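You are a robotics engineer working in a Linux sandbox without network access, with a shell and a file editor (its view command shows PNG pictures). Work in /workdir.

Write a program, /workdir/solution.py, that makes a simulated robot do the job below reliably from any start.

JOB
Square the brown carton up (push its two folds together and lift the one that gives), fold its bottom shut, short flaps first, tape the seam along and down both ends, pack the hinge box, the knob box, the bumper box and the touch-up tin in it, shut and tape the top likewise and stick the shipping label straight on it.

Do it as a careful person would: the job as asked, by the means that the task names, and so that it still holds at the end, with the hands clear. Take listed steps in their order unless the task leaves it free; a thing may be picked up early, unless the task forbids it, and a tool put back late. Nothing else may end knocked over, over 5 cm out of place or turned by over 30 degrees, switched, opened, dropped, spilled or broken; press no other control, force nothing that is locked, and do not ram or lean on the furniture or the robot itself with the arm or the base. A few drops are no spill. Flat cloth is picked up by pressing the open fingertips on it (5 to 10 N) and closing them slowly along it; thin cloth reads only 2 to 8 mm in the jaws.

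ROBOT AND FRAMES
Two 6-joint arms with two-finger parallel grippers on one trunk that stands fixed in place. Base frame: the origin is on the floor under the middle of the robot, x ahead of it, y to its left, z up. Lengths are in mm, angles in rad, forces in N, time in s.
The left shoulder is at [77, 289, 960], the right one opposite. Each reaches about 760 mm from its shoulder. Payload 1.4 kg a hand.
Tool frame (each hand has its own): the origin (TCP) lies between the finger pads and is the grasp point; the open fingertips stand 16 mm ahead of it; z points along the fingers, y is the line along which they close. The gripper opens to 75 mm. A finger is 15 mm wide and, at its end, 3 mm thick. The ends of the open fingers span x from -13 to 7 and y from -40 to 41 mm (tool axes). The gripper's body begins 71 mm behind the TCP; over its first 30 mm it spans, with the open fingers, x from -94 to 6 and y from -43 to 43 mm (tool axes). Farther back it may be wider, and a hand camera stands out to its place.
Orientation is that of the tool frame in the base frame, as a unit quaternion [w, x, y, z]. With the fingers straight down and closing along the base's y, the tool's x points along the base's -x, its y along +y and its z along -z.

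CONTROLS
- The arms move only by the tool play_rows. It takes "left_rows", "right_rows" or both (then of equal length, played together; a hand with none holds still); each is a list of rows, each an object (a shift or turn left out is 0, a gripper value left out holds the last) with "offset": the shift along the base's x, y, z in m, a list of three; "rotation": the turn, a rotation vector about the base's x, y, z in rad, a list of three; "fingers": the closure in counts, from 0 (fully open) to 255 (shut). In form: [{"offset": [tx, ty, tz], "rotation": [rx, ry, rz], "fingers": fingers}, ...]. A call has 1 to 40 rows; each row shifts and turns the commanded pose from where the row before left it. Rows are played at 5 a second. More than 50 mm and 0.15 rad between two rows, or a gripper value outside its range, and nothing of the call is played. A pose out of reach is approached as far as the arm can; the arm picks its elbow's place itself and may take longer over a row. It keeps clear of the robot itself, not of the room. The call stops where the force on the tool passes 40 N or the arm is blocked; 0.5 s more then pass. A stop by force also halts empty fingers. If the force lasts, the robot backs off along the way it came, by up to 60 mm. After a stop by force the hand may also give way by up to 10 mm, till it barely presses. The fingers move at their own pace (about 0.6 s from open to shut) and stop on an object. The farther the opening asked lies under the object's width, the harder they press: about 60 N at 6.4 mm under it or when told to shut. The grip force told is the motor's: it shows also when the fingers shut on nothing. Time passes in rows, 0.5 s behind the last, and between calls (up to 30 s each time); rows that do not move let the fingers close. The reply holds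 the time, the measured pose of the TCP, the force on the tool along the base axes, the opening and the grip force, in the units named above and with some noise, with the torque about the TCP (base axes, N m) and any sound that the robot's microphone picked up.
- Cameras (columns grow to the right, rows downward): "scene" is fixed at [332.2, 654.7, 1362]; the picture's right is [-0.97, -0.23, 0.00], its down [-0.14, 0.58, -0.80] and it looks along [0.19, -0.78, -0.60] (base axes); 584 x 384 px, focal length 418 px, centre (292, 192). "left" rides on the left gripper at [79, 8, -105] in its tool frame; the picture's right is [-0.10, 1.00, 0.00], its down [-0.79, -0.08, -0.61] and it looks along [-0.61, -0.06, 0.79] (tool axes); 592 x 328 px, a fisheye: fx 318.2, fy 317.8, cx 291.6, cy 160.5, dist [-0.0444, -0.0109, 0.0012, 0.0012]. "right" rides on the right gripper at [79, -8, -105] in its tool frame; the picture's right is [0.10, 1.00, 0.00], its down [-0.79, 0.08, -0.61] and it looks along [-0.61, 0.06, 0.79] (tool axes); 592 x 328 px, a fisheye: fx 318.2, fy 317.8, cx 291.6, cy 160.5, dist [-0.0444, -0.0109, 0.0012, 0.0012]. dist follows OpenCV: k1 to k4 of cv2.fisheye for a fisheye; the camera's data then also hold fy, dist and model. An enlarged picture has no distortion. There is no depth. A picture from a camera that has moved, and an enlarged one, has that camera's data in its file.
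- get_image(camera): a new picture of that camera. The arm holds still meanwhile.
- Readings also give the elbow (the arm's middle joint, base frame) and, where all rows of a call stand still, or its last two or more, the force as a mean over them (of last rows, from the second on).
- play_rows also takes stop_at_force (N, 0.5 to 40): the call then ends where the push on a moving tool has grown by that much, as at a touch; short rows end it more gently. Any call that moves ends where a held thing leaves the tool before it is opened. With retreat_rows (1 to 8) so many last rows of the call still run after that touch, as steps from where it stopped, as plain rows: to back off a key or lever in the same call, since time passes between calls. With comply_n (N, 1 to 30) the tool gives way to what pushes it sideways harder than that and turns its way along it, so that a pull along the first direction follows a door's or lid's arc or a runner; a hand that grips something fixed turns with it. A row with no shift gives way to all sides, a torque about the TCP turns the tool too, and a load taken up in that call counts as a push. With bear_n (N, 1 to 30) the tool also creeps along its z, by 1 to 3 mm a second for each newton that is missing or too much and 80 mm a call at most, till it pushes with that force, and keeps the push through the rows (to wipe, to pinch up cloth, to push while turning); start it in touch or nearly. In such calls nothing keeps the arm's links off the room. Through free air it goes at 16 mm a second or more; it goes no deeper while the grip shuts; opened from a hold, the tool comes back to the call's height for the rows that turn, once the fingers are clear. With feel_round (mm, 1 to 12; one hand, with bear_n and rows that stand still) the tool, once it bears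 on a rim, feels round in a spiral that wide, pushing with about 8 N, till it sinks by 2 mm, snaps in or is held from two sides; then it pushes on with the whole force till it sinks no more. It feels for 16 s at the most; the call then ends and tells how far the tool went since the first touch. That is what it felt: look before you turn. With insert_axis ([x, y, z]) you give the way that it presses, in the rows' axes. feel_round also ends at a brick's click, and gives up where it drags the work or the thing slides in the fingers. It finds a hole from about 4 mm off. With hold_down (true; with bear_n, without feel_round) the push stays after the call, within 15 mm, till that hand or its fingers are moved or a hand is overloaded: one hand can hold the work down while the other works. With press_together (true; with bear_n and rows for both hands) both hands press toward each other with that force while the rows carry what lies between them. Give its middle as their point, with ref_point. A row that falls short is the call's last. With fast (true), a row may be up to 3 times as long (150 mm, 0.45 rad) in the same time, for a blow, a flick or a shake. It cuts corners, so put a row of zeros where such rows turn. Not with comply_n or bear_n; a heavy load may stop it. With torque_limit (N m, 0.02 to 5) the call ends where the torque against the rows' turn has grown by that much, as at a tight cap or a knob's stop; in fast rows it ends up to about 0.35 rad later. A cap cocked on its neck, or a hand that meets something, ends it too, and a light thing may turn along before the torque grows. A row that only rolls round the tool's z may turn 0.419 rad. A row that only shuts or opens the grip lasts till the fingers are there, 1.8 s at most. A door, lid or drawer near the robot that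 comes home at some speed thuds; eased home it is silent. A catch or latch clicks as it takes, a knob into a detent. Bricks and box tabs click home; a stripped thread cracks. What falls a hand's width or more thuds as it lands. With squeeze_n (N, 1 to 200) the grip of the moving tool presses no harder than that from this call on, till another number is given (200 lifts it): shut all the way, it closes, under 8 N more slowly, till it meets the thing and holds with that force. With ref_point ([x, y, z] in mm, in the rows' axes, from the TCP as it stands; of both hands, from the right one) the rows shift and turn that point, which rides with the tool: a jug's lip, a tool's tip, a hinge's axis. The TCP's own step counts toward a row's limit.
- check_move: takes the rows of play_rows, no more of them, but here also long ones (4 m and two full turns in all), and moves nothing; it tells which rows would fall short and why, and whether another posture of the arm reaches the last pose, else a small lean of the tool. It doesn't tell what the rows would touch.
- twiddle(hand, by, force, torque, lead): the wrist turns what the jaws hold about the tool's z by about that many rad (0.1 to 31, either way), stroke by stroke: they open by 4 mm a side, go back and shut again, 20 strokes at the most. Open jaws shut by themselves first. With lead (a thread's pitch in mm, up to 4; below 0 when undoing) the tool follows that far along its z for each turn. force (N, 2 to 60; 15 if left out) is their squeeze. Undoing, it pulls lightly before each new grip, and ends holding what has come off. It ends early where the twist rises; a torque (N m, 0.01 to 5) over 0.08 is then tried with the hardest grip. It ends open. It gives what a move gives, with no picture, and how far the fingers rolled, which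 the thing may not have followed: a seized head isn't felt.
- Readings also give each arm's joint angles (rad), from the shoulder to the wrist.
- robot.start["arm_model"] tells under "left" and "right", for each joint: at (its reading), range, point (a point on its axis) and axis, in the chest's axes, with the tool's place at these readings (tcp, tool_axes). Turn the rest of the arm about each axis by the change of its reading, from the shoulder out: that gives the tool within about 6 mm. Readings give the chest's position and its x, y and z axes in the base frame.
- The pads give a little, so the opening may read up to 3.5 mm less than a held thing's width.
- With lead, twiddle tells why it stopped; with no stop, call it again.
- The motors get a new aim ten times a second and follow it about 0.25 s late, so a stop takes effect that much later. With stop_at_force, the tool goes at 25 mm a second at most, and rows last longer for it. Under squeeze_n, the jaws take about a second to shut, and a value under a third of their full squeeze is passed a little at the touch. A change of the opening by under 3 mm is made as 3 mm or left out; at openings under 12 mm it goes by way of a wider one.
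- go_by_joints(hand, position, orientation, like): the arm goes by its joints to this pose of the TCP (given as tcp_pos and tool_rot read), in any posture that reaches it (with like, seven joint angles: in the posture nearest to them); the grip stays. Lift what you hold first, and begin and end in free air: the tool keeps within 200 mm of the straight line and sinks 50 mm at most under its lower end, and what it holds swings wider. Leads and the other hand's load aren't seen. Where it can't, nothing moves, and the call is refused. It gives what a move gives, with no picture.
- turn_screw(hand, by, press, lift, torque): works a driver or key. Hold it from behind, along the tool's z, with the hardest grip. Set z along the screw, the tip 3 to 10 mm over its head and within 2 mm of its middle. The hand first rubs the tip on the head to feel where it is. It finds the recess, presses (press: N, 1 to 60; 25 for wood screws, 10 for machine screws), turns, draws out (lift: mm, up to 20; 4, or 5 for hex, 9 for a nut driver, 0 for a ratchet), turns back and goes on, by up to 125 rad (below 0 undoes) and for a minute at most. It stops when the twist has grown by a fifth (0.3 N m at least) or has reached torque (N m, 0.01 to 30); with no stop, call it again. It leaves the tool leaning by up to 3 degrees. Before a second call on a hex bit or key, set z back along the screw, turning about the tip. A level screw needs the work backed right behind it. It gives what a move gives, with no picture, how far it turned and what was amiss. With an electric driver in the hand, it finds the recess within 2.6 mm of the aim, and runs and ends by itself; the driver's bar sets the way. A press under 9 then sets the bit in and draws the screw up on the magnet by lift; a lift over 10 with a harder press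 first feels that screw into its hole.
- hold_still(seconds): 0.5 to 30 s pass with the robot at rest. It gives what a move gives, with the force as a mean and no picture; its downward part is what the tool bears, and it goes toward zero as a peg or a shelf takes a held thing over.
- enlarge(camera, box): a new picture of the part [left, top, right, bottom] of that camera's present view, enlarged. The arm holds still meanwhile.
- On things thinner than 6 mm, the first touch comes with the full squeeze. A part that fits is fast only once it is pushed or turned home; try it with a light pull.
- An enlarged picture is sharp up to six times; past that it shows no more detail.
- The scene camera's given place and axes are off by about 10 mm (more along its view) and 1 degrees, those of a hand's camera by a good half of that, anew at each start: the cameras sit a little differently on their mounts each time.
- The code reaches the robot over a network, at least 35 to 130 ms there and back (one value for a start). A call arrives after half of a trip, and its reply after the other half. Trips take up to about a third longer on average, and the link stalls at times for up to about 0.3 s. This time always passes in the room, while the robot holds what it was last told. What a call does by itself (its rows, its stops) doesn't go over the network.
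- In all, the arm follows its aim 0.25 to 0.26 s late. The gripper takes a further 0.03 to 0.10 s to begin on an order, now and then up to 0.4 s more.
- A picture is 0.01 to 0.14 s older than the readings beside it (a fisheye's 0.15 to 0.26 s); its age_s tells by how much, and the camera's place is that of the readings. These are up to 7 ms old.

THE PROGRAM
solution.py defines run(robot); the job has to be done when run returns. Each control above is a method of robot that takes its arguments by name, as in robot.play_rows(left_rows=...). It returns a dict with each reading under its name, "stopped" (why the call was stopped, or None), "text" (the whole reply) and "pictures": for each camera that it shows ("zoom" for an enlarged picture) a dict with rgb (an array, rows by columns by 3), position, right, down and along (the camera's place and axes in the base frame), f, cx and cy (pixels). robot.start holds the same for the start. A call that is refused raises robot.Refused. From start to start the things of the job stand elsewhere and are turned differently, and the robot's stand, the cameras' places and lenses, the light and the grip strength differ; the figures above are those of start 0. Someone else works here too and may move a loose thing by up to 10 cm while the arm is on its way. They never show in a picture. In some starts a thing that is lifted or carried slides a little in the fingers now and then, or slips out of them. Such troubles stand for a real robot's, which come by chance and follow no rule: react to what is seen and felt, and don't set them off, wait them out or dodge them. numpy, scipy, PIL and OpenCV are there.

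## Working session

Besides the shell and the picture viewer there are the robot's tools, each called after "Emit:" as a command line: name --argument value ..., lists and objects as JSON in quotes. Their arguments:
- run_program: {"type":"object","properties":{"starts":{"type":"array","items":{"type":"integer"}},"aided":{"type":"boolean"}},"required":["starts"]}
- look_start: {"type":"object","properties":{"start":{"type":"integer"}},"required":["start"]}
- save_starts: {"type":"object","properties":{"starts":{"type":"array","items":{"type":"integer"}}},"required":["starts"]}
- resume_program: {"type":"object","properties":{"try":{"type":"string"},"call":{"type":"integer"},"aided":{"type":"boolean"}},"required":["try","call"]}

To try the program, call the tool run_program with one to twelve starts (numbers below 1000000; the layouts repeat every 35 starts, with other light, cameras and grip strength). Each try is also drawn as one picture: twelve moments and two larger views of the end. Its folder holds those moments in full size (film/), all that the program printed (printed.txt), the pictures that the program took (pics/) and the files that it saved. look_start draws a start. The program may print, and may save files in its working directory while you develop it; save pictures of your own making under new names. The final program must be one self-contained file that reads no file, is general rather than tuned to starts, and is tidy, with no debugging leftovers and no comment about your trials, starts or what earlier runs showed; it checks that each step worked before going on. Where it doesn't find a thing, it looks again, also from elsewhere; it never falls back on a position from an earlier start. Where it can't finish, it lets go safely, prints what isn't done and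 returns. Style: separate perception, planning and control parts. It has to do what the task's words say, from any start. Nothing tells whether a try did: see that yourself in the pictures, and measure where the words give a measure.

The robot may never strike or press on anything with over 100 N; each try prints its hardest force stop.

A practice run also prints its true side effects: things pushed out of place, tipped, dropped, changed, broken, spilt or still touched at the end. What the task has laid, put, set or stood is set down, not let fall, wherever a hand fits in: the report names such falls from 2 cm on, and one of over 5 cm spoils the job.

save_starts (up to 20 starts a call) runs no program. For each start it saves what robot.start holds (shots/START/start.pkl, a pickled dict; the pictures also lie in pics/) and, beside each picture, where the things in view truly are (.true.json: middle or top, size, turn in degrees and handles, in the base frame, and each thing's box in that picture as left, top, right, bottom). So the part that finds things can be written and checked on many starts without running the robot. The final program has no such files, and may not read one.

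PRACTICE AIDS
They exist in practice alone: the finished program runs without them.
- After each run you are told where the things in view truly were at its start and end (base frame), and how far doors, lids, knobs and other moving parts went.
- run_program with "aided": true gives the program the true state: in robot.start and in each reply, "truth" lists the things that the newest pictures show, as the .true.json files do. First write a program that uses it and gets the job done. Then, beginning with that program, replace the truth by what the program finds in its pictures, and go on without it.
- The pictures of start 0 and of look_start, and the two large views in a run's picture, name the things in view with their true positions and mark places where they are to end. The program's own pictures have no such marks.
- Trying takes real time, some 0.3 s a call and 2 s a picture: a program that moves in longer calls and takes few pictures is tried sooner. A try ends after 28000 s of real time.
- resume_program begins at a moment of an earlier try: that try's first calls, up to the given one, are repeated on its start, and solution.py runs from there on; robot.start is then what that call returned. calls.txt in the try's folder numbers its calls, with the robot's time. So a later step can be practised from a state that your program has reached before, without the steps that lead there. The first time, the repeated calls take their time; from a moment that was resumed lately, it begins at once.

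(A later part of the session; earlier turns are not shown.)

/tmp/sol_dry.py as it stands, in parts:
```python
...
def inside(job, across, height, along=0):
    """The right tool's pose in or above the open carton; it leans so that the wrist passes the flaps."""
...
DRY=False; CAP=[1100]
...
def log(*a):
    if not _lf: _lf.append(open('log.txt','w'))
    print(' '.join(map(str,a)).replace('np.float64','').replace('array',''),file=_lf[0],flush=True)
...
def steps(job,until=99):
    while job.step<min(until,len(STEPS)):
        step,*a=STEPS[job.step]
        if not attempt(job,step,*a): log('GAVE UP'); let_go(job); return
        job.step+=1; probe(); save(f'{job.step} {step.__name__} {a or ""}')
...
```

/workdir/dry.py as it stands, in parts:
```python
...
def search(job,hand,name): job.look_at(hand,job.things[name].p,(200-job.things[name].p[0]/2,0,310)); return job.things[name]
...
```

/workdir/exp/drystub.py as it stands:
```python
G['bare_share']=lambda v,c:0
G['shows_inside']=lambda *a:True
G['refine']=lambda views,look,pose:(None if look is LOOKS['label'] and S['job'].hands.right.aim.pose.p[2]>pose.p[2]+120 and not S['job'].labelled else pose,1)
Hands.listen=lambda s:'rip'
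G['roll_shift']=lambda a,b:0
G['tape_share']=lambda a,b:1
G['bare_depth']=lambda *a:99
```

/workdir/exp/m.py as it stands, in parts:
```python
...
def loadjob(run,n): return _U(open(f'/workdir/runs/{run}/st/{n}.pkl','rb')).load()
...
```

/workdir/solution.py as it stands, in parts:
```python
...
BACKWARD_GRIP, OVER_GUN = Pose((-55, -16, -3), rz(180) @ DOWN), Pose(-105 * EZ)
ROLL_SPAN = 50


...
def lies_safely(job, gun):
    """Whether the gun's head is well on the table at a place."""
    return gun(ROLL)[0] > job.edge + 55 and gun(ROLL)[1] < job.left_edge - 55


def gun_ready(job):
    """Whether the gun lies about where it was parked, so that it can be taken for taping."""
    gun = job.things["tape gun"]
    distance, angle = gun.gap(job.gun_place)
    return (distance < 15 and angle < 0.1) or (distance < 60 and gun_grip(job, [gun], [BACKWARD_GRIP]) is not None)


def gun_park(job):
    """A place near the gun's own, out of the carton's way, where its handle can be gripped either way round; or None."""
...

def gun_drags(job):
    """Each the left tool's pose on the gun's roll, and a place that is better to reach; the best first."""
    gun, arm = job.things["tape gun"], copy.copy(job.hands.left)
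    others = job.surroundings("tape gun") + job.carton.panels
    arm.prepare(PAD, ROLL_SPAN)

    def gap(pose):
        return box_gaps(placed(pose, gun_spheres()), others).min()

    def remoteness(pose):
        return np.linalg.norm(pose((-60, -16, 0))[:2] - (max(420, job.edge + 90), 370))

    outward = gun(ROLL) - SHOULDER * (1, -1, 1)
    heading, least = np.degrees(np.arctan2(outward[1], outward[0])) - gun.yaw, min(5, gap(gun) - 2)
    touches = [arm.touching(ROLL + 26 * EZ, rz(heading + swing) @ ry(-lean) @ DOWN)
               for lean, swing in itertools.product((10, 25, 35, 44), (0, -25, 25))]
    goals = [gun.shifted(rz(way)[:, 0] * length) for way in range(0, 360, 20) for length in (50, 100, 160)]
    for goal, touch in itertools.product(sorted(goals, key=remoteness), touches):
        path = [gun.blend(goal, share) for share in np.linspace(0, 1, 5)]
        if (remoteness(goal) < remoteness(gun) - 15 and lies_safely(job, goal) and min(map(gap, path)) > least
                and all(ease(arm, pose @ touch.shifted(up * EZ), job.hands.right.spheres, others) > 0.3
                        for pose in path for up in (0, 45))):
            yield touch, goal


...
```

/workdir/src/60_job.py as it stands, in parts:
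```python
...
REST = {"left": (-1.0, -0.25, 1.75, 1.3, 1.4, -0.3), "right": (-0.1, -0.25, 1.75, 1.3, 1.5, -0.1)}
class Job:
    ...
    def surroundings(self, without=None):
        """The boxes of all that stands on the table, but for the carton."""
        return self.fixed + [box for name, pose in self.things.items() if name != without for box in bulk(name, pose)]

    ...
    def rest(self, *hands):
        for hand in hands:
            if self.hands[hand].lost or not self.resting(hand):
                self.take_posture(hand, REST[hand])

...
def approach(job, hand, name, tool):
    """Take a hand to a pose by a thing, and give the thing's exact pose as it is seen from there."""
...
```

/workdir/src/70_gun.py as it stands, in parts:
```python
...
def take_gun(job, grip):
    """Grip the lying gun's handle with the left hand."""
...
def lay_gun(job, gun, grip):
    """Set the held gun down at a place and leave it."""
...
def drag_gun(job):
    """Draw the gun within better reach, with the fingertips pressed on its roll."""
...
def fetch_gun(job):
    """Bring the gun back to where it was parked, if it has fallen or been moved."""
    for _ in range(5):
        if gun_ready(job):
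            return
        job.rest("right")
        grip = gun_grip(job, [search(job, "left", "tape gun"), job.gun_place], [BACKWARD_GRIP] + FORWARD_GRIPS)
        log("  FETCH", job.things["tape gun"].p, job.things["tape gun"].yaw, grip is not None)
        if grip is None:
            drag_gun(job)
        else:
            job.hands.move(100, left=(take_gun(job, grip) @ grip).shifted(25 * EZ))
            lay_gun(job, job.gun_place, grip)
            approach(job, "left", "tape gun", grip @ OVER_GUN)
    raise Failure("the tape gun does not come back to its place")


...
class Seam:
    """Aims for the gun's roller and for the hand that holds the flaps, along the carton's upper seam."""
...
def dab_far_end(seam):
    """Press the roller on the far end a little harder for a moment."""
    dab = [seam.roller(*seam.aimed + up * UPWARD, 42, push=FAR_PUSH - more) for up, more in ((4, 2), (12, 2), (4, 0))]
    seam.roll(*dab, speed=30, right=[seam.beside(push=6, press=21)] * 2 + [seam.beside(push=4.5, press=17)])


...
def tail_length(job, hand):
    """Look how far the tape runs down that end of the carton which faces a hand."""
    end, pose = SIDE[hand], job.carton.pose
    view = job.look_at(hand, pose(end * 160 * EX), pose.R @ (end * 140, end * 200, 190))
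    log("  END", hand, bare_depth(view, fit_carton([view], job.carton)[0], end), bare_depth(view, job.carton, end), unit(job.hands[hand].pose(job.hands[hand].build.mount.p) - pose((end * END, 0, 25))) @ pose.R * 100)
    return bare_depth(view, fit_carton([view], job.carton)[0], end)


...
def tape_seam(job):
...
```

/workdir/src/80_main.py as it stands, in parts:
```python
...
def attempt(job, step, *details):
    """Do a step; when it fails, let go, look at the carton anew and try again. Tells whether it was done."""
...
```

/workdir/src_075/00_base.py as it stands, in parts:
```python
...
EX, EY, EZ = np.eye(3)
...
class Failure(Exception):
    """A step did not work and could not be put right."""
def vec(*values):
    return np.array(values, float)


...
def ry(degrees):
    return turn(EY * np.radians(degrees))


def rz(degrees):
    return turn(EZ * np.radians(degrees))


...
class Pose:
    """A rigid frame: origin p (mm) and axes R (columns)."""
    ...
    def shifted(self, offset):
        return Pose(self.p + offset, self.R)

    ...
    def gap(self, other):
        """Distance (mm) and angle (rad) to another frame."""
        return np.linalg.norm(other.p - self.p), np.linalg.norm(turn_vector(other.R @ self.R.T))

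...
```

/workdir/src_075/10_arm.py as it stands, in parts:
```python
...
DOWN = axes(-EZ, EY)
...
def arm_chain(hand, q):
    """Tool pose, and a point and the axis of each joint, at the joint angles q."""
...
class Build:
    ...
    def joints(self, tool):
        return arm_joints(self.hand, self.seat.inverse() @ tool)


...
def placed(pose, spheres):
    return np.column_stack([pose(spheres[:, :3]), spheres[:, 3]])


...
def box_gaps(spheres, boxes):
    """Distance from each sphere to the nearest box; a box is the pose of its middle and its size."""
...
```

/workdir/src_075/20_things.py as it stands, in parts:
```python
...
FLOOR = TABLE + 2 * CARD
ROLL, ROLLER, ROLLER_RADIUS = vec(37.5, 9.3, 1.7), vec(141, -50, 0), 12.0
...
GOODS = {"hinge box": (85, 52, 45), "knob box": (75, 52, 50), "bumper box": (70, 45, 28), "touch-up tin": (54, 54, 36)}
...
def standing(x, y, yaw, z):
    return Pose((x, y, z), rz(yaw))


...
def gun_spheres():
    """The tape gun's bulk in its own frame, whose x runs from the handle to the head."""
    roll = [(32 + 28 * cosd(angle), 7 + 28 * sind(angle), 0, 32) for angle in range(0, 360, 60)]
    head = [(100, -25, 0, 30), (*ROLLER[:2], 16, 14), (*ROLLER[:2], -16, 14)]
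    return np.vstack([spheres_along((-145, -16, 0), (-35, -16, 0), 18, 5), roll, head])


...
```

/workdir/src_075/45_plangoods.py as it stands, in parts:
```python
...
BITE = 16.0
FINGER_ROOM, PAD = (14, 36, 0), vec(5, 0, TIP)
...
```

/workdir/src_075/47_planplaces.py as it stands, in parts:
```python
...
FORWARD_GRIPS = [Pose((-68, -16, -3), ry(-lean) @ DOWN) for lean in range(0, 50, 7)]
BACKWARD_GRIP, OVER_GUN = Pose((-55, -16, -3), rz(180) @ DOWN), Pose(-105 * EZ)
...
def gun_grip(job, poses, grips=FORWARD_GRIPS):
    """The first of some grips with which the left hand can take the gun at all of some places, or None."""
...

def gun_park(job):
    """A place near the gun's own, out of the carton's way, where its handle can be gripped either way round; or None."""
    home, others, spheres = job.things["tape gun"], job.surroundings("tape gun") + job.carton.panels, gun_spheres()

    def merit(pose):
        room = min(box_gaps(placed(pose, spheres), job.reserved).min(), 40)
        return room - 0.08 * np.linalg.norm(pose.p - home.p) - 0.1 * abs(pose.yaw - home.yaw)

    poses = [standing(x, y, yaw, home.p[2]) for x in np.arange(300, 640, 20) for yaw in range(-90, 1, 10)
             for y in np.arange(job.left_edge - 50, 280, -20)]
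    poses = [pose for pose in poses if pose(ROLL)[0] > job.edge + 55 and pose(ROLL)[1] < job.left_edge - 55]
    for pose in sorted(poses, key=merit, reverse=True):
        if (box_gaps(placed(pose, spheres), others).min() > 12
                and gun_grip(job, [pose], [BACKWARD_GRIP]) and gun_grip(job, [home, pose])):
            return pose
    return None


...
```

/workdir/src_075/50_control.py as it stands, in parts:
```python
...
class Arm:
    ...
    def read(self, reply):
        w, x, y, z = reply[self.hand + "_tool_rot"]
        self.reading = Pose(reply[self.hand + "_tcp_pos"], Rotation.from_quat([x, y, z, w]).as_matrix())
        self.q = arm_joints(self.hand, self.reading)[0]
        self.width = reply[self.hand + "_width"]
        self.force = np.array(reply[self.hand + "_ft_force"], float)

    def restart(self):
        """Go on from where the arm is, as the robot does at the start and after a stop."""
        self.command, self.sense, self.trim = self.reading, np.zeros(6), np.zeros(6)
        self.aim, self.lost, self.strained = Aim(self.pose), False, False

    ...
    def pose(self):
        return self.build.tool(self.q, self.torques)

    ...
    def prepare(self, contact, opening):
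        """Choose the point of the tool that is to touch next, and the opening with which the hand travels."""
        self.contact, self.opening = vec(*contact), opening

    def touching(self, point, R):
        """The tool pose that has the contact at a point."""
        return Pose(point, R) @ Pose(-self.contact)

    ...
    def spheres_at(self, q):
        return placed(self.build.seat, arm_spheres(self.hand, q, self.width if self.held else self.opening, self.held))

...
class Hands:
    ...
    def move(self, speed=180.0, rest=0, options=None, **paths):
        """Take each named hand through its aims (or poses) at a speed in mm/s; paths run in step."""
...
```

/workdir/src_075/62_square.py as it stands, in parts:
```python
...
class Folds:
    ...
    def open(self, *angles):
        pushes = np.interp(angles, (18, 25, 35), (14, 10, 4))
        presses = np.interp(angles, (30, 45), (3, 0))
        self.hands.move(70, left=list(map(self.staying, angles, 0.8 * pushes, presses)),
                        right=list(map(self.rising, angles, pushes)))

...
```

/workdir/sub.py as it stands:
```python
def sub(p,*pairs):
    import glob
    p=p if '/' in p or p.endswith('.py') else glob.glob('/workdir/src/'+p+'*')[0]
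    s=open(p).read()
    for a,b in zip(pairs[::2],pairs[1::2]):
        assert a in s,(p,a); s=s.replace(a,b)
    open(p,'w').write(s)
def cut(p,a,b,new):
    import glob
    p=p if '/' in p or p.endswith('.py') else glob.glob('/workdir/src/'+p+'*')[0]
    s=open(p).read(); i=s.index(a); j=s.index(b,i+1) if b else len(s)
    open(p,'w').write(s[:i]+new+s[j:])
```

```bash
cd /workdir; PYTHONPATH=. python3 - <<'E'
from sub import *
sub('70','pose(end * 70 * EX), pose.R @ (end * 220, end * 150, 250)','pose(end * 160 * EX), pose.R @ (end * 140, end * 200, 190)')
E
cat > exp/g3.py <<'E'
def misplace(job,yaw,push):
    H=job.hands; cands=[standing(x,y,yaw,769) for x in range(800,400,-20) for y in np.arange(job.left_edge-80,330,-30)]
    others=job.surroundings('tape gun')+job.carton.panels
    for p in cands:
        g=box_gaps(placed(p,gun_spheres()),others).min()>15 and box_gaps(placed(p.shifted(push*EX),gun_spheres()),others).min()>15 and gun_grip(job,[job.things['tape gun'],p],[BACKWARD_GRIP]+FORWARD_GRIPS)
        if g: break
    H.move(100,left=(take_gun(job,g)@g).shifted(25*EZ)); lay_gun(job,p,g); log('LAID',p.p,yaw)
    if push:
        H.left.prepare(PAD,ROLL_SPAN); touch=H.left.touching(ROLL+26*EZ,rz(15-yaw)@ry(-35)@DOWN)
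        while H.left.build.joints((p@touch).shifted(push*EX+45*EZ))[1]<0.15 or H.left.build.joints((p@touch).shifted(push*EX))[1]<0.15: push-=10
        old=globals()['gun_drags']; globals()['gun_drags']=lambda j:iter([(touch,p.shifted(push*EX))])
        attempt(job,drag_gun); globals()['gun_drags']=old; log('PUSHED',push)
        search(job,'left','tape gun'); log('AT',job.things['tape gun'].p,job.things['tape gun'].yaw)
    if not DRY: job.things['tape gun']=standing(380,280,-60,769)
    job.rest('left')
def main(robot,job,H):
    steps(job,3)
    for yaw,push in ((-145,130),(100,60)):
        misplace(job,yaw,push)
        log('FETCHED',attempt(job,fetch_gun),job.things['tape gun'].gap(job.gun_place))
    attempt(job,return_gun); job.rest('left')
E
./mk all; grep -E 'END|FAIL' /tmp/dry8/log.txt; ./mk g3; grep -E 'LAID|PUSHED|FETCH|FAIL' /tmp/dry8/log.txt; for k in 13 24; do ./dry.py $k; grep -E 'LAID|PUSHED|FETCH|FAIL' /tmp/dry$k/log.txt; done
```

```text
8 done 23 rows 3785 calls 414 cpu 44 
  END left 99 99 [46.  69.5 55.3]
  END right 99 99 [-56.3 -63.9  52.4]
  END left 99 99 [50.3 64.1 57.9]
  END right 99 99 [-56.1 -63.8  52.8]
8 done 3 rows 781 calls 95 cpu 4 
LAID [440. 407. 769.] -145
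PUSHED 130
  FETCH [570. 407. 769.] -145.0 False
  FETCH [410. 407. 769.] -145.0 True
FETCHED True ((0.0), (0.0))
LAID [520. 437. 769.] 100
PUSHED 60
  FETCH [580. 437. 769.] 100.0 False
  FETCH [533.  419.9 769. ] 100.0 False
FETCHED True ((50.06977698791237), (2.4434609527920617))
13 done 3 rows 971 calls 134 cpu 5 
LAID [440. 427. 769.] -145
PUSHED 130
  FETCH [570. 427. 769.] -145.0 False
  FETCH [419.6 372.3 769. ] -145.0 True
FETCHED True ((0.0), (0.0))
LAID [500. 487. 769.] 100
PUSHED 60
  FETCH [560. 487. 769.] 100.0 False
  FETCH [409.6 432.3 769. ] 100.0 True
FETCHED True ((0.0), (0.0))
Traceback (most recent call last):
  File "/workdir/solution.py", line 2615, in run
    try: main(robot,job,job.hands)
         ~~~~^^^^^^^^^^^^^^^^^^^^^
  File "/workdir/solution.py", line 2635, in main
    misplace(job,yaw,push)
    ~~~~~~~~^^^^^^^^^^^^^^
  File "/workdir/solution.py", line 2623, in misplace
    H.move(100,left=(take_gun(job,g)@g).shifted(25*EZ)); lay_gun(job,p,g); log('LAID',p.p,yaw)
                     ~~~~~~~~^^^^^^^
  File "/workdir/solution.py", line 1953, in take_gun
    gun = approach(job, "left", "tape gun", grip @ OVER_GUN)
                                            ~~~~~^~~~~~~~~~
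TypeError: unsupported operand type(s) for @: 'numpy.bool' and 'Pose'

24 done 3 rows 203 calls 50 cpu 2 
    H.move(100,left=(take_gun(job,g)@g).shifted(25*EZ)); lay_gun(job,p,g); log('LAID',p.p,yaw)
```

```bash
cd /workdir; PYTHONPATH=. python3 - <<'E'
from sub import *
cut('47','def gun_ready(','def gun_park(','''def gun_ready(job):
    """Whether the gun lies about where it was parked, so that it can be taken for taping."""
    gun = job.things["tape gun"]
    astray = max(np.divide(gun.gap(job.gun_place), (60, 0.4)))
    return astray < 0.25 or (astray < 1 and gun_grip(job, [gun], [BACKWARD_GRIP]) is not None)


''')
sub('47','def gun_drags(','''def gun_carries(job):
    """Each a grip on the stray gun and a place to carry it to: its parking place, or one to grip it anew for that."""
    gun, others = job.things["tape gun"], job.surroundings("tape gun") + job.carton.panels
    here, there = ([grip for grip in ANY_GRIPS if gun_grip(job, [pose], [grip])] for pose in (gun, job.gun_place))
    yield from ((grip, job.gun_place) for grip in here if grip in there)
    for x, y, yaw in itertools.product(range(400, 650, 40), range(330, 520, 60), range(0, 360, 20)) if here else ():
        pose = standing(x, y, yaw, gun.p[2])
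        if lies_safely(job, pose) and box_gaps(placed(pose, gun_spheres()), others).min() > 15:
            grip = gun_grip(job, [pose], here)
            if grip and gun_grip(job, [pose], there):
                yield grip, pose


def gun_drags(''','ROLL_SPAN = 50\n','''ANY_GRIPS = [Pose(BACKWARD_GRIP.p, ry(lean) @ BACKWARD_GRIP.R) for lean in range(0, 22, 7)] + FORWARD_GRIPS
ROLL_SPAN = 50
''')
cut('70','        grip = gun_grip(job, [search(','    raise Failure("the tape gun does not come back','''        search(job, "left", "tape gun")
        grip, goal = next(gun_carries(job), (None, None))
        log("  FETCH", job.things["tape gun"].p, job.things["tape gun"].yaw, grip and (ANY_GRIPS.index(grip), goal.p, goal.yaw))
        if grip is None:
            drag_gun(job)
        else:
            job.hands.move(100, left=(take_gun(job, grip) @ grip).shifted(25 * EZ))
            lay_gun(job, goal, grip)
            approach(job, "left", "tape gun", grip @ OVER_GUN)
''')
E
cat > exp/gc.py <<'E'
exec(open('/workdir/exp/m.py').read())
import re,time
log=lambda *a:0
R=np.random.default_rng(1)
for run in sys.argv[1:]:
    L=open('runs/'+run+'/log.txt').read()
    n=int(re.findall(r'== \S* ?tape_seam.*? at call (\d+)',L)[0]); job,T=loadjob(run,n); job.gun_place=job.things['tape gun']
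    a=job.hands.right; a.q=vec(*REST['right']); a.reading=arm_chain('right',a.q)[0]; a.restart()
    others=job.surroundings('tape gun')+job.carton.panels; res=[]; bad=[]; t=time.time()
    print(run,'edge',round(job.edge),round(job.left_edge),job.gun_place.p,round(job.gun_place.yaw),[i for i,g in enumerate(ANY_GRIPS) if gun_grip(job,[job.gun_place],[g])])
    while len(res)<30:
        p=standing(R.uniform(job.edge,760),R.uniform(200,job.left_edge),R.uniform(-180,180),769)
        if p(ROLL)[0]<job.edge+20 or p(ROLL)[1]>job.left_edge-20 or box_gaps(placed(p,gun_spheres()),others).min()<0: continue
        job.things['tape gun']=p; s=''
        for _ in range(6):
            if gun_ready(job): break
            c=next(gun_carries(job),None); d=c or next(gun_drags(job),None)
            if not d: s+='X'; bad.append((*p.p[:2].round().tolist(),round(p.yaw),*job.things['tape gun'].p[:2].round().tolist())); break
            s+='c' if c else 'd'; job.things['tape gun']=d[1]
        res.append(s)
    print(' ',*res,round(time.time()-t),'s\n ',bad)
E
python3 exp/gc.py 074_start96 074_start99 074_start98 074_start94 074_start70; sed -n '/^def arm_spheres/,/^def /p' src/10_arm.py; grep -n -A16 'def hand_spheres' src/10_arm.py
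```

```text
074_start96 edge 182 476 [429.31 426.45 769.  ] -41 [0, 4, 5, 6, 7, 8, 9, 10, 11]
  cc dc c cc c X c ddc dc c c c c dc X d c X c dc c X c c c c c c c c 4 s
  [(738.0, 400.0, 15, 738.0, 400.0), (185.0, 272.0, -28, 185.0, 272.0), (224.0, 271.0, 95, 224.0, 271.0), (744.0, 414.0, 105, 744.0, 414.0)]
074_start99 edge 174 468 [558.55 429.46 769.  ] -50 [0, 1, 5, 6, 7, 8, 9, 10, 11]
  c dc c c c dc X c dc X c dcc c cc c dc dcc X dc dcc dcc c cc dcc cc  cc c X dc 6 s
  [(194.0, 250.0, 63, 194.0, 250.0), (201.0, 247.0, -111, 201.0, 247.0), (738.0, 402.0, -58, 738.0, 402.0), (740.0, 323.0, 121, 740.0, 323.0)]
074_start98 edge 382 516 [569.42 459.42 769.  ] -49 [7, 8, 9, 10, 11]
  c c cc cc ddcc X c c cc X c dcc ddcc c dc c dc X c dcc c X dc dcc c cc cc dcc c c 6 s
  [(696.0, 256.0, 46, 696.0, 256.0), (727.0, 363.0, -71, 727.0, 363.0), (739.0, 457.0, 173, 739.0, 457.0), (755.0, 328.0, -72, 755.0, 328.0)]
074_start94 edge 318 668 [497.96 582.26 769.  ] -30 [0, 5, 6, 7, 8, 9, 10, 11]
  c c c dcc c dc c X cc c dcc c dc dc c X cc c dc c X c c c cc c c c dcc dcc 4 s
  [(724.0, 601.0, -100, 724.0, 601.0), (711.0, 624.0, 145, 711.0, 624.0), (729.0, 609.0, -131, 729.0, 609.0)]
074_start70 edge 282 516 [494.11 469.29 769.  ] -39 [0, 4, 5, 6, 7, 8, 9, 10, 11]
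  c dc c dc c dc cc  cc dc c X c dc c dc dcc c c c c cc c dc dcc c cc dcc dc c 3 s
  [(751.0, 431.0, 119, 751.0, 431.0)]
def arm_spheres(hand, q, width, held=()):
    """The bulk of a whole arm in the base frame, with that of a thing held in the tool frame."""
    tool, (_, shoulder, elbow, wrist, knuckle, _), joint_axes = arm_chain(hand, q)
    motor = SIDE[hand] * joint_axes[4]
    crook = elbow + 60 * cross(unit(wrist - elbow), joint_axes[1])
    return np.vstack([placed(tool, np.vstack([hand_spheres(round(width)), *held])),
                      spheres_along(knuckle + 40 * motor, knuckle + 70 * motor, 34, 2),
                      spheres_along(wrist, knuckle + 50 * motor, (42, 34), 3), spheres_along(crook, wrist, 36, 7),
                      spheres_along(shoulder, elbow, 48, 6)])


def arm_gap(one, other):
130:def hand_spheres(width):
131-    """The gripper's bulk in the tool frame, as rows of x, y, z and radius; the first is the grasp point."""
132-    parts = [[(0, 0, 0, 0), (90, 0, -118, 21)], spheres_along((-44, 0, -112), (-44, 0, -170), 33, 3),
133-             spheres_along((0, 0, -125), (70, 0, -122), 8, 5)]
134-    for side in (-1, 1):
135-        y = side * width / 2
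136-        parts += [spheres_along((-1, y, 9), (-9, y + side * 6, -62), (7, 15), 5),
137-                  spheres_along((-14, y, -10), (-68, y + side * 6, -66), (8, 15), 5),
138-                  spheres_along((-10, side * 28, -86), (-78, side * 28, -86), 18, 4),
139-                  [(-44 + side * 34, 0, -86, 18)]]
140-    return np.vstack(parts)
141-
142-
143-def arm_spheres(hand, q, width, held=()):
144-    """The bulk of a whole arm in the base frame, with that of a thing held in the tool frame."""
145-    tool, (_, shoulder, elbow, wrist, knuckle, _), joint_axes = arm_chain(hand, q)
146-    motor = SIDE[hand] * joint_axes[4]
```

```bash
cd /workdir; PYTHONPATH=. python3 - <<'E'
from sub import *
cut('47','    touches = [arm.touching(ROLL','    goals = [gun.shifted','''    touches = [arm.touching(ROLL + rz(heading) @ (-nearer, 0, 26), rz(heading + swing) @ ry(-lean) @ DOWN)
               for nearer, lean, swing in itertools.product((0, 33), (10, 25, 35, 44), (0, -25, 25))]
''')
sub('70','''    for _ in range(5):
        if gun_ready''','''    for _ in range(6):
        if gun_ready''')
E
python3 exp/gc.py 074_start96 074_start94; ./mk g3; ./dry.py 13; grep -E 'LAID|PUSHED|FETCH|FAIL' /tmp/dry13/log.txt
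```

```text
074_start96 edge 182 476 [429.31 426.45 769.  ] -41 [0, 4, 5, 6, 7, 8, 9, 10, 11]
  cc dc c cc c X c ddc dc c c c c dc X d c X c dc c dX c c c c c c c c 6 s
  [(738.0, 400.0, 15, 738.0, 400.0), (185.0, 272.0, -28, 185.0, 272.0), (224.0, 271.0, 95, 224.0, 271.0), (744.0, 414.0, 105, 705.0, 382.0)]
074_start94 edge 318 668 [497.96 582.26 769.  ] -30 [0, 5, 6, 7, 8, 9, 10, 11]
  c c c c cc c dc c dc dc X ddcc c dc dcc cc c c c dcc ddc dcc dc ddc c c cc c c c 5 s
  [(740.0, 573.0, 62, 740.0, 573.0)]
8 done 3 rows 890 calls 110 cpu 5 
13 done 3 rows 971 calls 134 cpu 5 
LAID [440. 427. 769.] -145
PUSHED 130
  FETCH [570. 427. 769.] -145.0 None
  FETCH [419.6 372.3 769. ] -145.0 (0, ([480., 497., 769.]), (-40.0))
FETCHED True ((0.0), (0.0))
LAID [500. 487. 769.] 100
PUSHED 60
  FETCH [560. 487. 769.] 100.0 None
  FETCH [409.6 432.3 769. ] 100.0 (0, ([480., 497., 769.]), (-40.0))
FETCHED True ((0.0), (0.0))
```

Emit:
run_program --starts '[118,8]'

```text
start 118: the program ran to its end; ended at 529 s after 299 calls; force stops 0; side effects: none; picture: runs/076_start118/film.png
truly, at the start (base frame, mm): brown carton middle [435.0, 148.0, 742.0], turned -81.0 degrees; hinge box middle [390.0, -180.0, 762.0], turned 8.0 degrees; brown carton inside top [391.0, 141.0, 828.0], turned -81.0 degrees; knob box middle [338.0, -271.0, 765.0], turned 88.0 degrees; bumper box middle [499.0, -214.0, 754.0], turned -174.0 degrees; touch-up tin middle [434.0, -313.0, 758.0], turned -107.0 degrees; shipping label middle [624.0, -183.0, 815.0], turned -91.0 degrees; orange profile block middle [320.0, -508.0, 761.0], turned -90.0 degrees; brown carton front bottom flap middle [342.0, 134.0, 742.0], turned to 0.0 degrees (shut 90.0, open 0.0); green profile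 block middle [370.0, -450.0, 761.0], turned -90.0 degrees; brown carton left bottom flap middle [341.0, 169.0, 749.0], turned to 0.0 degrees (shut 90.0, open 0.0); brown carton back bottom flap middle [368.0, -34.0, 752.0], turned to 0.0 degrees (shut 90.0, open 0.0); brown carton left wall middle [430.0, 183.0, 749.0], turned to 2.0 degrees (shut 90.0, open 0.0); red profile block middle [430.0, -508.0, 761.0], turned -90.0 degrees; brown carton right bottom flap middle [377.0, -68.0, 745.0], turned to -0.0 degrees (shut 90.0, open 0.0); brown carton back wall middle [460.0, -20.0, 752.0], turned to 178.0 degrees (shut 90.0, open 0.0)
truly, at the end (base frame, mm): brown carton middle [435.0, 148.0, 742.0], turned -81.0 degrees; hinge box middle [278.0, -427.0, 762.0], turned 0.0 degrees; brown carton inside top [391.0, 141.0, 828.0], turned -81.0 degrees; knob box middle [338.0, -271.0, 765.0], turned 88.0 degrees; bumper box middle [514.0, -382.0, 754.0], turned -180.0 degrees; touch-up tin middle [434.0, -313.0, 758.0], turned -107.0 degrees; shipping label middle [624.0, -183.0, 815.0], turned -91.0 degrees; green profile block middle [370.0, -450.0, 761.0], turned -90.0 degrees; orange profile block middle [320.0, -508.0, 761.0], turned -90.0 degrees; red profile block middle [430.0, -508.0, 761.0], turned -90.0 degrees; yellow profile block middle [490.0, -450.0, 761.0], turned -90.0 degrees; brown carton right bottom flap middle [377.0, -68.0, 745.0], turned to -0.0 degrees (shut 90.0, open 0.0); brown carton back bottom flap middle [368.0, -34.0, 752.0], turned to 0.0 degrees (shut 90.0, open 0.0); purple profile block middle [540.0, -508.0, 761.0], turned -90.0 degrees
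truly, parts that move: brown carton front bottom flap turns from 90 (shut) to 0 (open) degrees: 0 at the start, 0 to 0 on the way, 0 at the end; brown carton left bottom flap turns from 90 (shut) to 0 (open) degrees: 0 at the start, 0 to 0 on the way, 0 at the end; brown carton back bottom flap turns from 90 (shut) to 0 (open) degrees: 0 at the start, 0 to 0 on the way, 0 at the end; brown carton left wall turns from 90 (shut) to 0 (open) degrees: 2 at the start, 2 to 2 on the way, 2 at the end; brown carton right bottom flap turns from 90 (shut) to 0 (open) degrees: -0 at the start, -0 to -0 on the way, -0 at the end; brown carton back wall turns from 90 (shut) to 0 (open) degrees: 178 at the start, 178 to 178 on the way, 178 at the end; brown carton right wall turns from 90 (shut) to 0 (open) degrees: 2 at the start, 2 to 2 on the way, 2 at the end; brown carton front top flap turns from 90 (shut) to 0 (open) degrees: 0 at the start, 0 to 0 on the way, 0 at the end
Trouble: the hinge box has been moved.

start 8: the program ran to its end; ended at 464 s after 243 calls; force stops 0; side effects: none; picture: runs/076_start8/film.png
truly, at the start (base frame, mm): brown carton middle [425.0, 155.0, 742.0], turned -90.0 degrees; hinge box middle [325.0, -199.0, 762.0], turned -158.0 degrees; brown carton inside top [380.0, 155.0, 828.0], turned -90.0 degrees; knob box middle [343.0, -383.0, 765.0], turned -12.0 degrees; bumper box middle [368.0, -297.0, 754.0], turned 104.0 degrees; touch-up tin middle [454.0, -314.0, 758.0], turned -143.0 degrees; shipping label middle [615.0, -260.0, 815.0], turned -90.0 degrees; brown carton front bottom flap middle [331.0, 155.0, 742.0], turned to 0.0 degrees (shut 90.0, open 0.0); brown carton left bottom flap middle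 [335.0, 190.0, 749.0], turned to 0.0 degrees (shut 90.0, open 0.0); brown carton back bottom flap middle [331.0, -15.0, 752.0], turned to 0.0 degrees (shut 90.0, open 0.0); brown carton left wall middle [425.0, 190.0, 749.0], turned to 2.0 degrees (shut 90.0, open 0.0); brown carton back wall middle [425.0, -15.0, 752.0], turned to 178.0 degrees (shut 90.0, open 0.0); brown carton front top flap middle [519.0, 155.0, 742.0], turned to 0.0 degrees (shut 90.0, open 0.0); brown carton left top flap middle [515.0, 190.0, 749.0], turned to 0.0 degrees (shut 90.0, open 0.0); brown carton back top flap middle [519.0, -15.0, 752.0], turned to 0.0 degrees (shut 90.0, open 0.0); red tape gun middle [444.0, 402.0, 769.0], turned 5.0 degrees
truly, at the end (base frame, mm): brown carton middle [425.0, 155.0, 742.0], turned -90.0 degrees; hinge box middle [325.0, -199.0, 762.0], turned -158.0 degrees; brown carton inside top [380.0, 155.0, 828.0], turned -90.0 degrees; knob box middle [343.0, -383.0, 765.0], turned -12.0 degrees; bumper box middle [368.0, -297.0, 754.0], turned 104.0 degrees; touch-up tin middle [454.0, -314.0, 758.0], turned -143.0 degrees; shipping label middle [615.0, -260.0, 815.0], turned -90.0 degrees; green profile block middle [370.0, -500.0, 761.0], turned -90.0 degrees; red tape gun middle [448.0, 405.0, 769.0], turned 4.0 degrees; orange profile block middle [320.0, -558.0, 761.0], turned -90.0 degrees; yellow profile block middle [490.0, -500.0, 761.0], turned -90.0 degrees; red profile block middle [430.0, -558.0, 761.0], turned -90.0 degrees; brown carton right bottom flap middle [335.0, -50.0, 745.0], turned to -0.0 degrees (shut 90.0, open 0.0); brown carton back bottom flap middle [331.0, -15.0, 752.0], turned to 0.0 degrees (shut 90.0, open 0.0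); brown carton right wall middle [425.0, -50.0, 745.0], turned to 2.0 degrees (shut 90.0, open 0.0); brown carton left bottom flap middle [335.0, 190.0, 749.0], turned to 0.0 degrees (shut 90.0, open 0.0)
truly, parts that move: brown carton front bottom flap turns from 90 (shut) to 0 (open) degrees: 0 at the start, 0 to 0 on the way, 0 at the end; brown carton left bottom flap turns from 90 (shut) to 0 (open) degrees: 0 at the start, 0 to 0 on the way, 0 at the end; brown carton back bottom flap turns from 90 (shut) to 0 (open) degrees: 0 at the start, 0 to 0 on the way, 0 at the end; brown carton left wall turns from 90 (shut) to 0 (open) degrees: 2 at the start, 2 to 2 on the way, 2 at the end; brown carton back wall turns from 90 (shut) to 0 (open) degrees: 178 at the start, 178 to 178 on the way, 178 at the end; brown carton front top flap turns from 90 (shut) to 0 (open) degrees: 0 at the start, 0 to 0 on the way, 0 at the end; brown carton left top flap turns from 90 (shut) to 0 (open) degrees: 0 at the start, 0 to 0 on the way, 0 at the end; brown carton back top flap turns from 90 (shut) to 0 (open) degrees: 0 at the start, 0 to 0 on the way, 0 at the end
```

```bash
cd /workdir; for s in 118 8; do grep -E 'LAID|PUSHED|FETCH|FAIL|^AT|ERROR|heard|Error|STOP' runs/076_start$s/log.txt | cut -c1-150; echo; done
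```

```text
FAIL the hinge box has been moved 6 ['clear_table', 'gather_goods', 'relocate_good', 'take_good']
LAID [440. 398. 769.] -145
PUSHED 130
AT [537.1 401.4 769. ] -152.4129370794569
  FETCH [536.7 401.  769. ] -152.02308225960024 (3, ([400., 390., 769.]), (140.0))
  FETCH [394.4 394.5 769. ] 141.20535040614214 (0, ([540., 478., 769.]), (-40.0))
FETCHED True ((3.8599080844296862), (0.00757016521008787))
LAID [500. 488. 769.] 100
PUSHED 60
AT [553.2 480.4 769. ] 79.31964978605299
  FETCH [553.6 480.9 769. ] 79.30931735057982 (7, ([540., 478., 769.]), (-40.0))
FETCHED True ((1.1348402937719035), (0.000405531102230813))

LAID [460. 392. 769.] -145
PUSHED 130
AT [602.6 390.8 769. ] -150.54899151073158
  FETCH [603.3 390.2 769. ] -150.47905137141817 None
  FETCH [439.2 389.6 769. ] -149.00663527395284 (0, ([480., 482., 769.]), (-40.0))
FETCHED True ((3.66481914318215), (0.005078804371690075))
LAID [520. 452. 769.] 100
PUSHED 60
AT [594.8 450.3 769. ] 98.12706429558028
  FETCH [594.1 449.4 769. ] 98.11805590200754 None
  FETCH [552. 429. 769.] 88.25052448379921 (8, ([480., 482., 769.]), (-40.0))
FETCHED True ((3.278272258253817), (0.004765358155116323))
```

View /workdir/runs/076_start118/film.png

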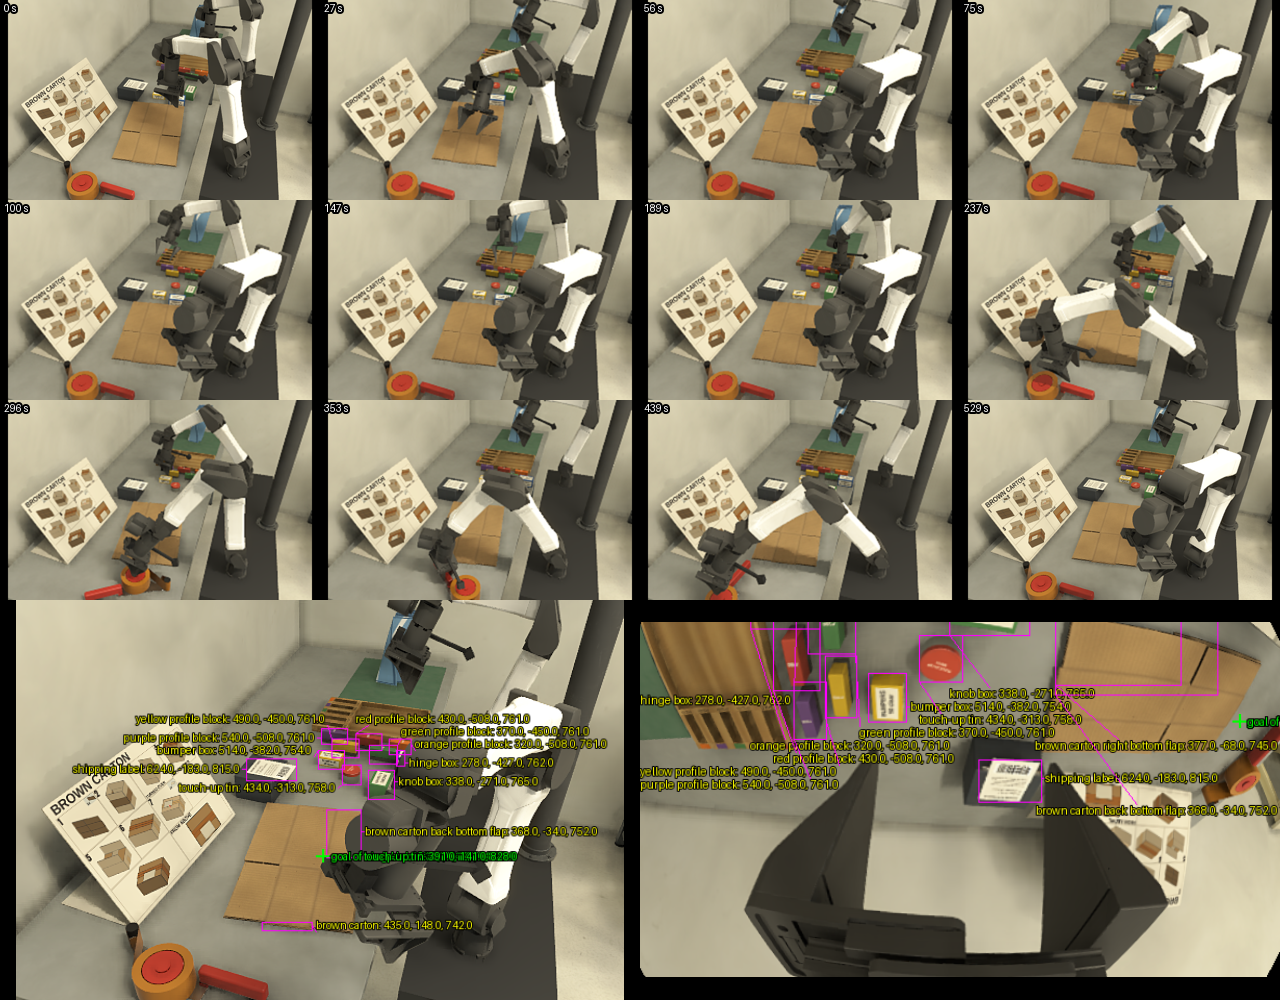

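```bash
cd /workdir; cat > exp/g4.py <<'E'
_stow=stow_good
def stow_good(job,name,across,support,nudge):
    if not nudge: return _stow(job,name,across,support,nudge)
    _stow(job,name,np.sign(nudge)*12,support,0); job.packed.remove(name); job.things[name]=standing(*job.carton.pose.p[:2],0,762); raise Failure('test fall')
_creep=Seam.creep
def creep(self,way,goal,*a,**k):
    _creep(self,way,goal,*a,**k)
    if goal==-43: log('DAB'); dab_far_end(self)
Seam.creep=creep
_sh=shove_good
def shove_good(job,name,behind,above,place):
    a=job.hands.right
    for z in (above,max(FLOOR+GOODS[name][2]-BITE,763)):
        log('SHOVE',name,behind,z,box_gaps(a.spheres_at(a.build.joints(inside(job,behind,z))[0])[3:],job.carton.panels).min())
    _sh(job,name,behind,above,place)
def main(robot,job,H):
    CAP[0]=1250; steps(job)
E
./mk g4; grep -E 'SHOVE|FAIL|END' /tmp/dry8/log.txt; for k in 26 28; do ./dry.py $k & done; wait;  grep -hE 'SHOVE|FAIL|END' /tmp/dry2[68]/log.txt
```

```text
Trouble: test fall.
Trouble: test fall.
FAIL test fall 3 ['pack_good', 'stow_good'] FAIL test fall 3 ['pack_good', 'stow_good'] 8 done 23 rows 4021 calls 431 cpu 53 
  END left 99 99 [46.  69.5 55.3]
  END right 99 99 [-56.3 -63.9  52.4]
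FAIL test fall 3 ['pack_good', 'stow_good']
SHOVE knob box 33 835 7.2202795384982075
SHOVE knob box 33 781.4 5.832182805781201
FAIL test fall 3 ['pack_good', 'stow_good']
SHOVE bumper box -23 835 16.87208769202097
SHOVE bumper box -23 763 12.836719242766769
  END left 99 99 [52.1 66.4 53.6]
  END right 99 99 [-56.1 -63.8  52.8]
Trouble: test fall.
Trouble: test fall.
FAIL test fall 3 ['pack_good', 'stow_good'] FAIL test fall 3 ['pack_good', 'stow_good'] 28 done 23 rows 4189 calls 500 cpu 65 8 fold_flap: EASE -0.13 TIGHTr 0.01 | 19 fold_flap: EASE -0.07
Trouble: test fall.
Trouble: test fall.
FAIL test fall 3 ['pack_good', 'stow_good'] FAIL test fall 3 ['pack_good', 'stow_good'] 26 done 23 rows 4243 calls 472 cpu 64 
  END left 99 99 [46.  66.6 58.7]
  END right 99 99 [-56.3 -63.8  52.5]
FAIL test fall 3 ['pack_good', 'stow_good']
SHOVE knob box 33 835 7.220279538498275
SHOVE knob box 33 781.4 5.832182805781233
FAIL test fall 3 ['pack_good', 'stow_good']
SHOVE bumper box -23 835 16.872087692020997
SHOVE bumper box -23 763 12.83671924276667
  END left 99 99 [53.3 63.8 55.6]
  END right 99 99 [-56.1 -63.8  52.8]
  END left 99 99 [47.6 70.3 52.9]
  END right 99 99 [-56.4 -63.9  52.4]
FAIL test fall 3 ['pack_good', 'stow_good']
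SHOVE knob box 33 835 7.220279538498339
SHOVE knob box 33 781.4 5.8321828057811445
FAIL test fall 3 ['pack_good', 'stow_good']
SHOVE bumper box -23 835 16.872087692021083
SHOVE bumper box -23 763 12.836719242766698
  END left 99 99 [48.3 65.  58.7]
  END right 99 99 [-56.  -63.9  52.7]
```

Emit:
run_program --starts '[98,72]'

```text
start 98: the program ran to its end; ended at 1867 s after 944 calls; force stops 0; side effects: none; picture: runs/077_start98/film.png
truly, at the start (base frame, mm): hinge box middle [601.0, -407.0, 762.0], turned 10.0 degrees; brown carton inside top [460.0, 185.0, 828.0], turned -72.0 degrees; knob box middle [575.0, -127.0, 765.0], turned 0.0 degrees; bumper box middle [569.0, -233.0, 754.0], turned -24.0 degrees; touch-up tin middle [494.0, -345.0, 758.0], turned -119.0 degrees; shipping label middle [775.0, -266.0, 815.0], turned -99.0 degrees; brown carton left bottom flap middle [406.0, 205.0, 749.0], turned to 0.0 degrees (shut 90.0, open 0.0); brown carton front bottom flap middle [413.0, 170.0, 742.0], turned to 0.0 degrees (shut 90.0, open 0.0); brown carton back bottom flap middle [465.0, 9.0, 752.0], turned to 0.0 degrees (shut 90.0, open 0.0); brown carton left wall middle [491.0, 233.0, 749.0], turned to 2.0 degrees (shut 90.0, open 0.0); orange profile block middle [470.0, -558.0, 761.0], turned -90.0 degrees; brown carton right bottom flap middle [480.0, -24.0, 745.0], turned to -0.0 degrees (shut 90.0, open 0.0); green profile block middle [520.0, -500.0, 761.0], turned -90.0 degrees; brown carton back wall middle [554.0, 37.0, 752.0], turned to 178.0 degrees (shut 90.0, open 0.0); brown carton left top flap middle [577.0, 260.0, 749.0], turned to 0.0 degrees (shut 90.0, open 0.0); brown carton front top flap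 middle [592.0, 228.0, 742.0], turned to 0.0 degrees (shut 90.0, open 0.0)
truly, at the end (base frame, mm): brown carton middle [344.0, 115.0, 876.0], turned -140.0 degrees; hinge box middle [565.0, -404.0, 762.0], turned 60.0 degrees; brown carton inside top [400.0, 49.0, 921.0], turned -140.0 degrees; knob box middle [423.0, -474.0, 765.0], turned 1.0 degrees; bumper box middle [421.0, -302.0, 754.0], turned 60.0 degrees; touch-up tin middle [494.0, -345.0, 758.0], turned -119.0 degrees; shipping label middle [775.0, -266.0, 815.0], turned -99.0 degrees; brown carton right wall middle [305.0, -32.0, 876.0], turned to 87.8 degrees (shut 90.0, open 0.0); brown carton right bottom flap middle [338.0, -5.0, 921.0], turned to 92.3 degrees (shut 90.0, open 0.0); brown carton back bottom flap middle [423.0, 12.0, 927.0], turned to 90.3 degrees (shut 90.0, open 0.0); brown carton back wall middle [451.0, -21.0, 876.0], turned to 92.2 degrees (shut 90.0, open 0.0); brown carton right top flap middle [305.0, -32.0, 787.0], turned to 0.2 degrees (shut 90.0, open 0.0); green profile block middle [520.0, -500.0, 761.0], turned -90.0 degrees; orange profile block middle [470.0, -558.0, 761.0], turned -90.0 degrees; brown carton front bottom flap middle [372.0, 82.0, 927.0], turned to 90.4 degrees (shut 90.0, open 0.0); brown carton back top flap middle [450.0, -20.0, 783.0], turned to 2.0 degrees (shut 90.0, open 0.0)
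truly, parts that move: brown carton left bottom flap turns from 90 (shut) to 0 (open) degrees: 0 at the start, 0 to 163.9 on the way, 98.6 at the end; brown carton front bottom flap turns from 90 (shut) to 0 (open) degrees: 0 at the start, -1.4 to 90.6 on the way, 90.4 at the end; brown carton back bottom flap turns from 90 (shut) to 0 (open) degrees: 0 at the start, -1.4 to 90.4 on the way, 90.3 at the end; brown carton left wall turns from 90 (shut) to 0 (open) degrees: 2 at the start, 2 to 135 on the way, 87.8 at the end; brown carton right bottom flap turns from 90 (shut) to 0 (open) degrees: -0 at the start, -0 to 153.2 on the way, 92.3 at the end; brown carton back wall turns from 90 (shut) to 0 (open) degrees: 178 at the start, 45 to 178 on the way, 92.2 at the end; brown carton left top flap turns from 90 (shut) to 0 (open) degrees: 0 at the start, 0 to 0 on the way, 0 at the end; brown carton front top flap turns from 90 (shut) to 0 (open) degrees: 0 at the start, -1 to 2.2 on the way, 2.1 at the end
Trouble: the bumper box has been moved.
Trouble: the hinge box was missed.
Trouble: the tape gun's roller is stuck.
Trouble: the tape gun's roller is stuck.
Trouble: the tape gun has slid in the fingers.
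Trouble: the tape gun has slid in the fingers.
Trouble: the tape has not taken on the carton's end.
Trouble: the tape has not taken on the carton's end.
Trouble: the tape has not taken on the carton's end.
Trouble: the tape has not taken on the carton's end.
Trouble: the tape does not run far enough down the carton's end.

start 72: the program ran to its end; ended at 2364 s after 1189 calls; force stops 0; side effects: none; picture: runs/077_start72/film.png
truly, at the start (base frame, mm): hinge box middle [303.0, -149.0, 762.0], turned -165.0 degrees; brown carton inside top [362.0, 238.0, 828.0], turned -100.0 degrees; knob box middle [581.0, -60.0, 765.0], turned -48.0 degrees; bumper box middle [452.0, -286.0, 754.0], turned 20.0 degrees; touch-up tin middle [343.0, -253.0, 758.0], turned 106.0 degrees; shipping label middle [632.0, -204.0, 815.0], turned -91.0 degrees; orange profile block middle [320.0, -458.0, 761.0], turned -90.0 degrees; green profile block middle [370.0, -400.0, 761.0], turned -90.0 degrees; brown carton back bottom flap middle [284.0, 80.0, 752.0], turned to 0.0 degrees (shut 90.0, open 0.0); brown carton front bottom flap middle [313.0, 247.0, 742.0], turned to 0.0 degrees (shut 90.0, open 0.0); brown carton back wall middle [376.0, 63.0, 752.0], turned to 178.0 degrees (shut 90.0, open 0.0); red profile block middle [430.0, -458.0, 761.0], turned -90.0 degrees; brown carton right bottom flap middle [281.0, 44.0, 745.0], turned to -0.0 degrees (shut 90.0, open 0.0); brown carton left bottom flap middle [323.0, 281.0, 749.0], turned to 0.0 degrees (shut 90.0, open 0.0); brown carton right wall middle [370.0, 28.0, 745.0], turned to 2.0 degrees (shut 90.0, open 0.0); brown carton left wall middle [412.0, 265.0, 749.0], turned to 2.0 degrees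 (shut 90.0, open 0.0)
truly, at the end (base frame, mm): brown carton middle [442.0, -32.0, 792.0], turned -155.0 degrees; shipping label middle [425.0, 7.0, 845.0], turned -63.0 degrees; green profile block middle [370.0, -400.0, 761.0], turned -90.0 degrees; orange profile block middle [320.0, -458.0, 761.0], turned -90.0 degrees; red profile block middle [430.0, -458.0, 761.0], turned -90.0 degrees; yellow profile block middle [490.0, -400.0, 761.0], turned -90.0 degrees; brown carton right top flap middle [331.0, 12.0, 833.0], turned to 98.3 degrees (shut 90.0, open 0.0); brown carton right wall middle [292.0, -7.0, 792.0], turned to 88.5 degrees (shut 90.0, open 0.0); red tape gun middle [456.0, 516.0, 769.0], turned 4.0 degrees; brown carton front top flap middle [423.0, 7.0, 843.0], turned to 90.6 degrees (shut 90.0, open 0.0); purple profile block middle [540.0, -458.0, 761.0], turned -90.0 degrees
truly, parts that move: brown carton back bottom flap turns from 90 (shut) to 0 (open) degrees: 0 at the start, -1.5 to 90.7 on the way, 90 at the end; brown carton front bottom flap turns from 90 (shut) to 0 (open) degrees: 0 at the start, -1.5 to 90.7 on the way, 90 at the end; brown carton back wall turns from 90 (shut) to 0 (open) degrees: 178 at the start, 45 to 178 on the way, 91.5 at the end; brown carton right bottom flap turns from 90 (shut) to 0 (open) degrees: -0 at the start, -0 to 162.1 on the way, 89.7 at the end; brown carton left bottom flap turns from 90 (shut) to 0 (open) degrees: 0 at the start, 0 to 160.7 on the way, 89.7 at the end; brown carton right wall turns from 90 (shut) to 0 (open) degrees: 2 at the start, 2 to 135 on the way, 88.5 at the end; brown carton left wall turns from 90 (shut) to 0 (open) degrees: 2 at the start, 2 to 135 on the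 way, 88.5 at the end; brown carton back top flap turns from 90 (shut) to 0 (open) degrees: 0 at the start, 0 to 90.6 on the way, 90.2 at the end
Trouble: the tape gun has slid in the fingers.
Trouble: the tape gun has slid in the fingers.
Trouble: the tape gun has slid in the fingers.
Trouble: the tape gun's roller is stuck.
Trouble: the tape gun's roller is stuck.
Trouble: the tape gun's roller is stuck.
Trouble: the knob box has been moved.
Trouble: test fall.
Trouble: test fall.
```

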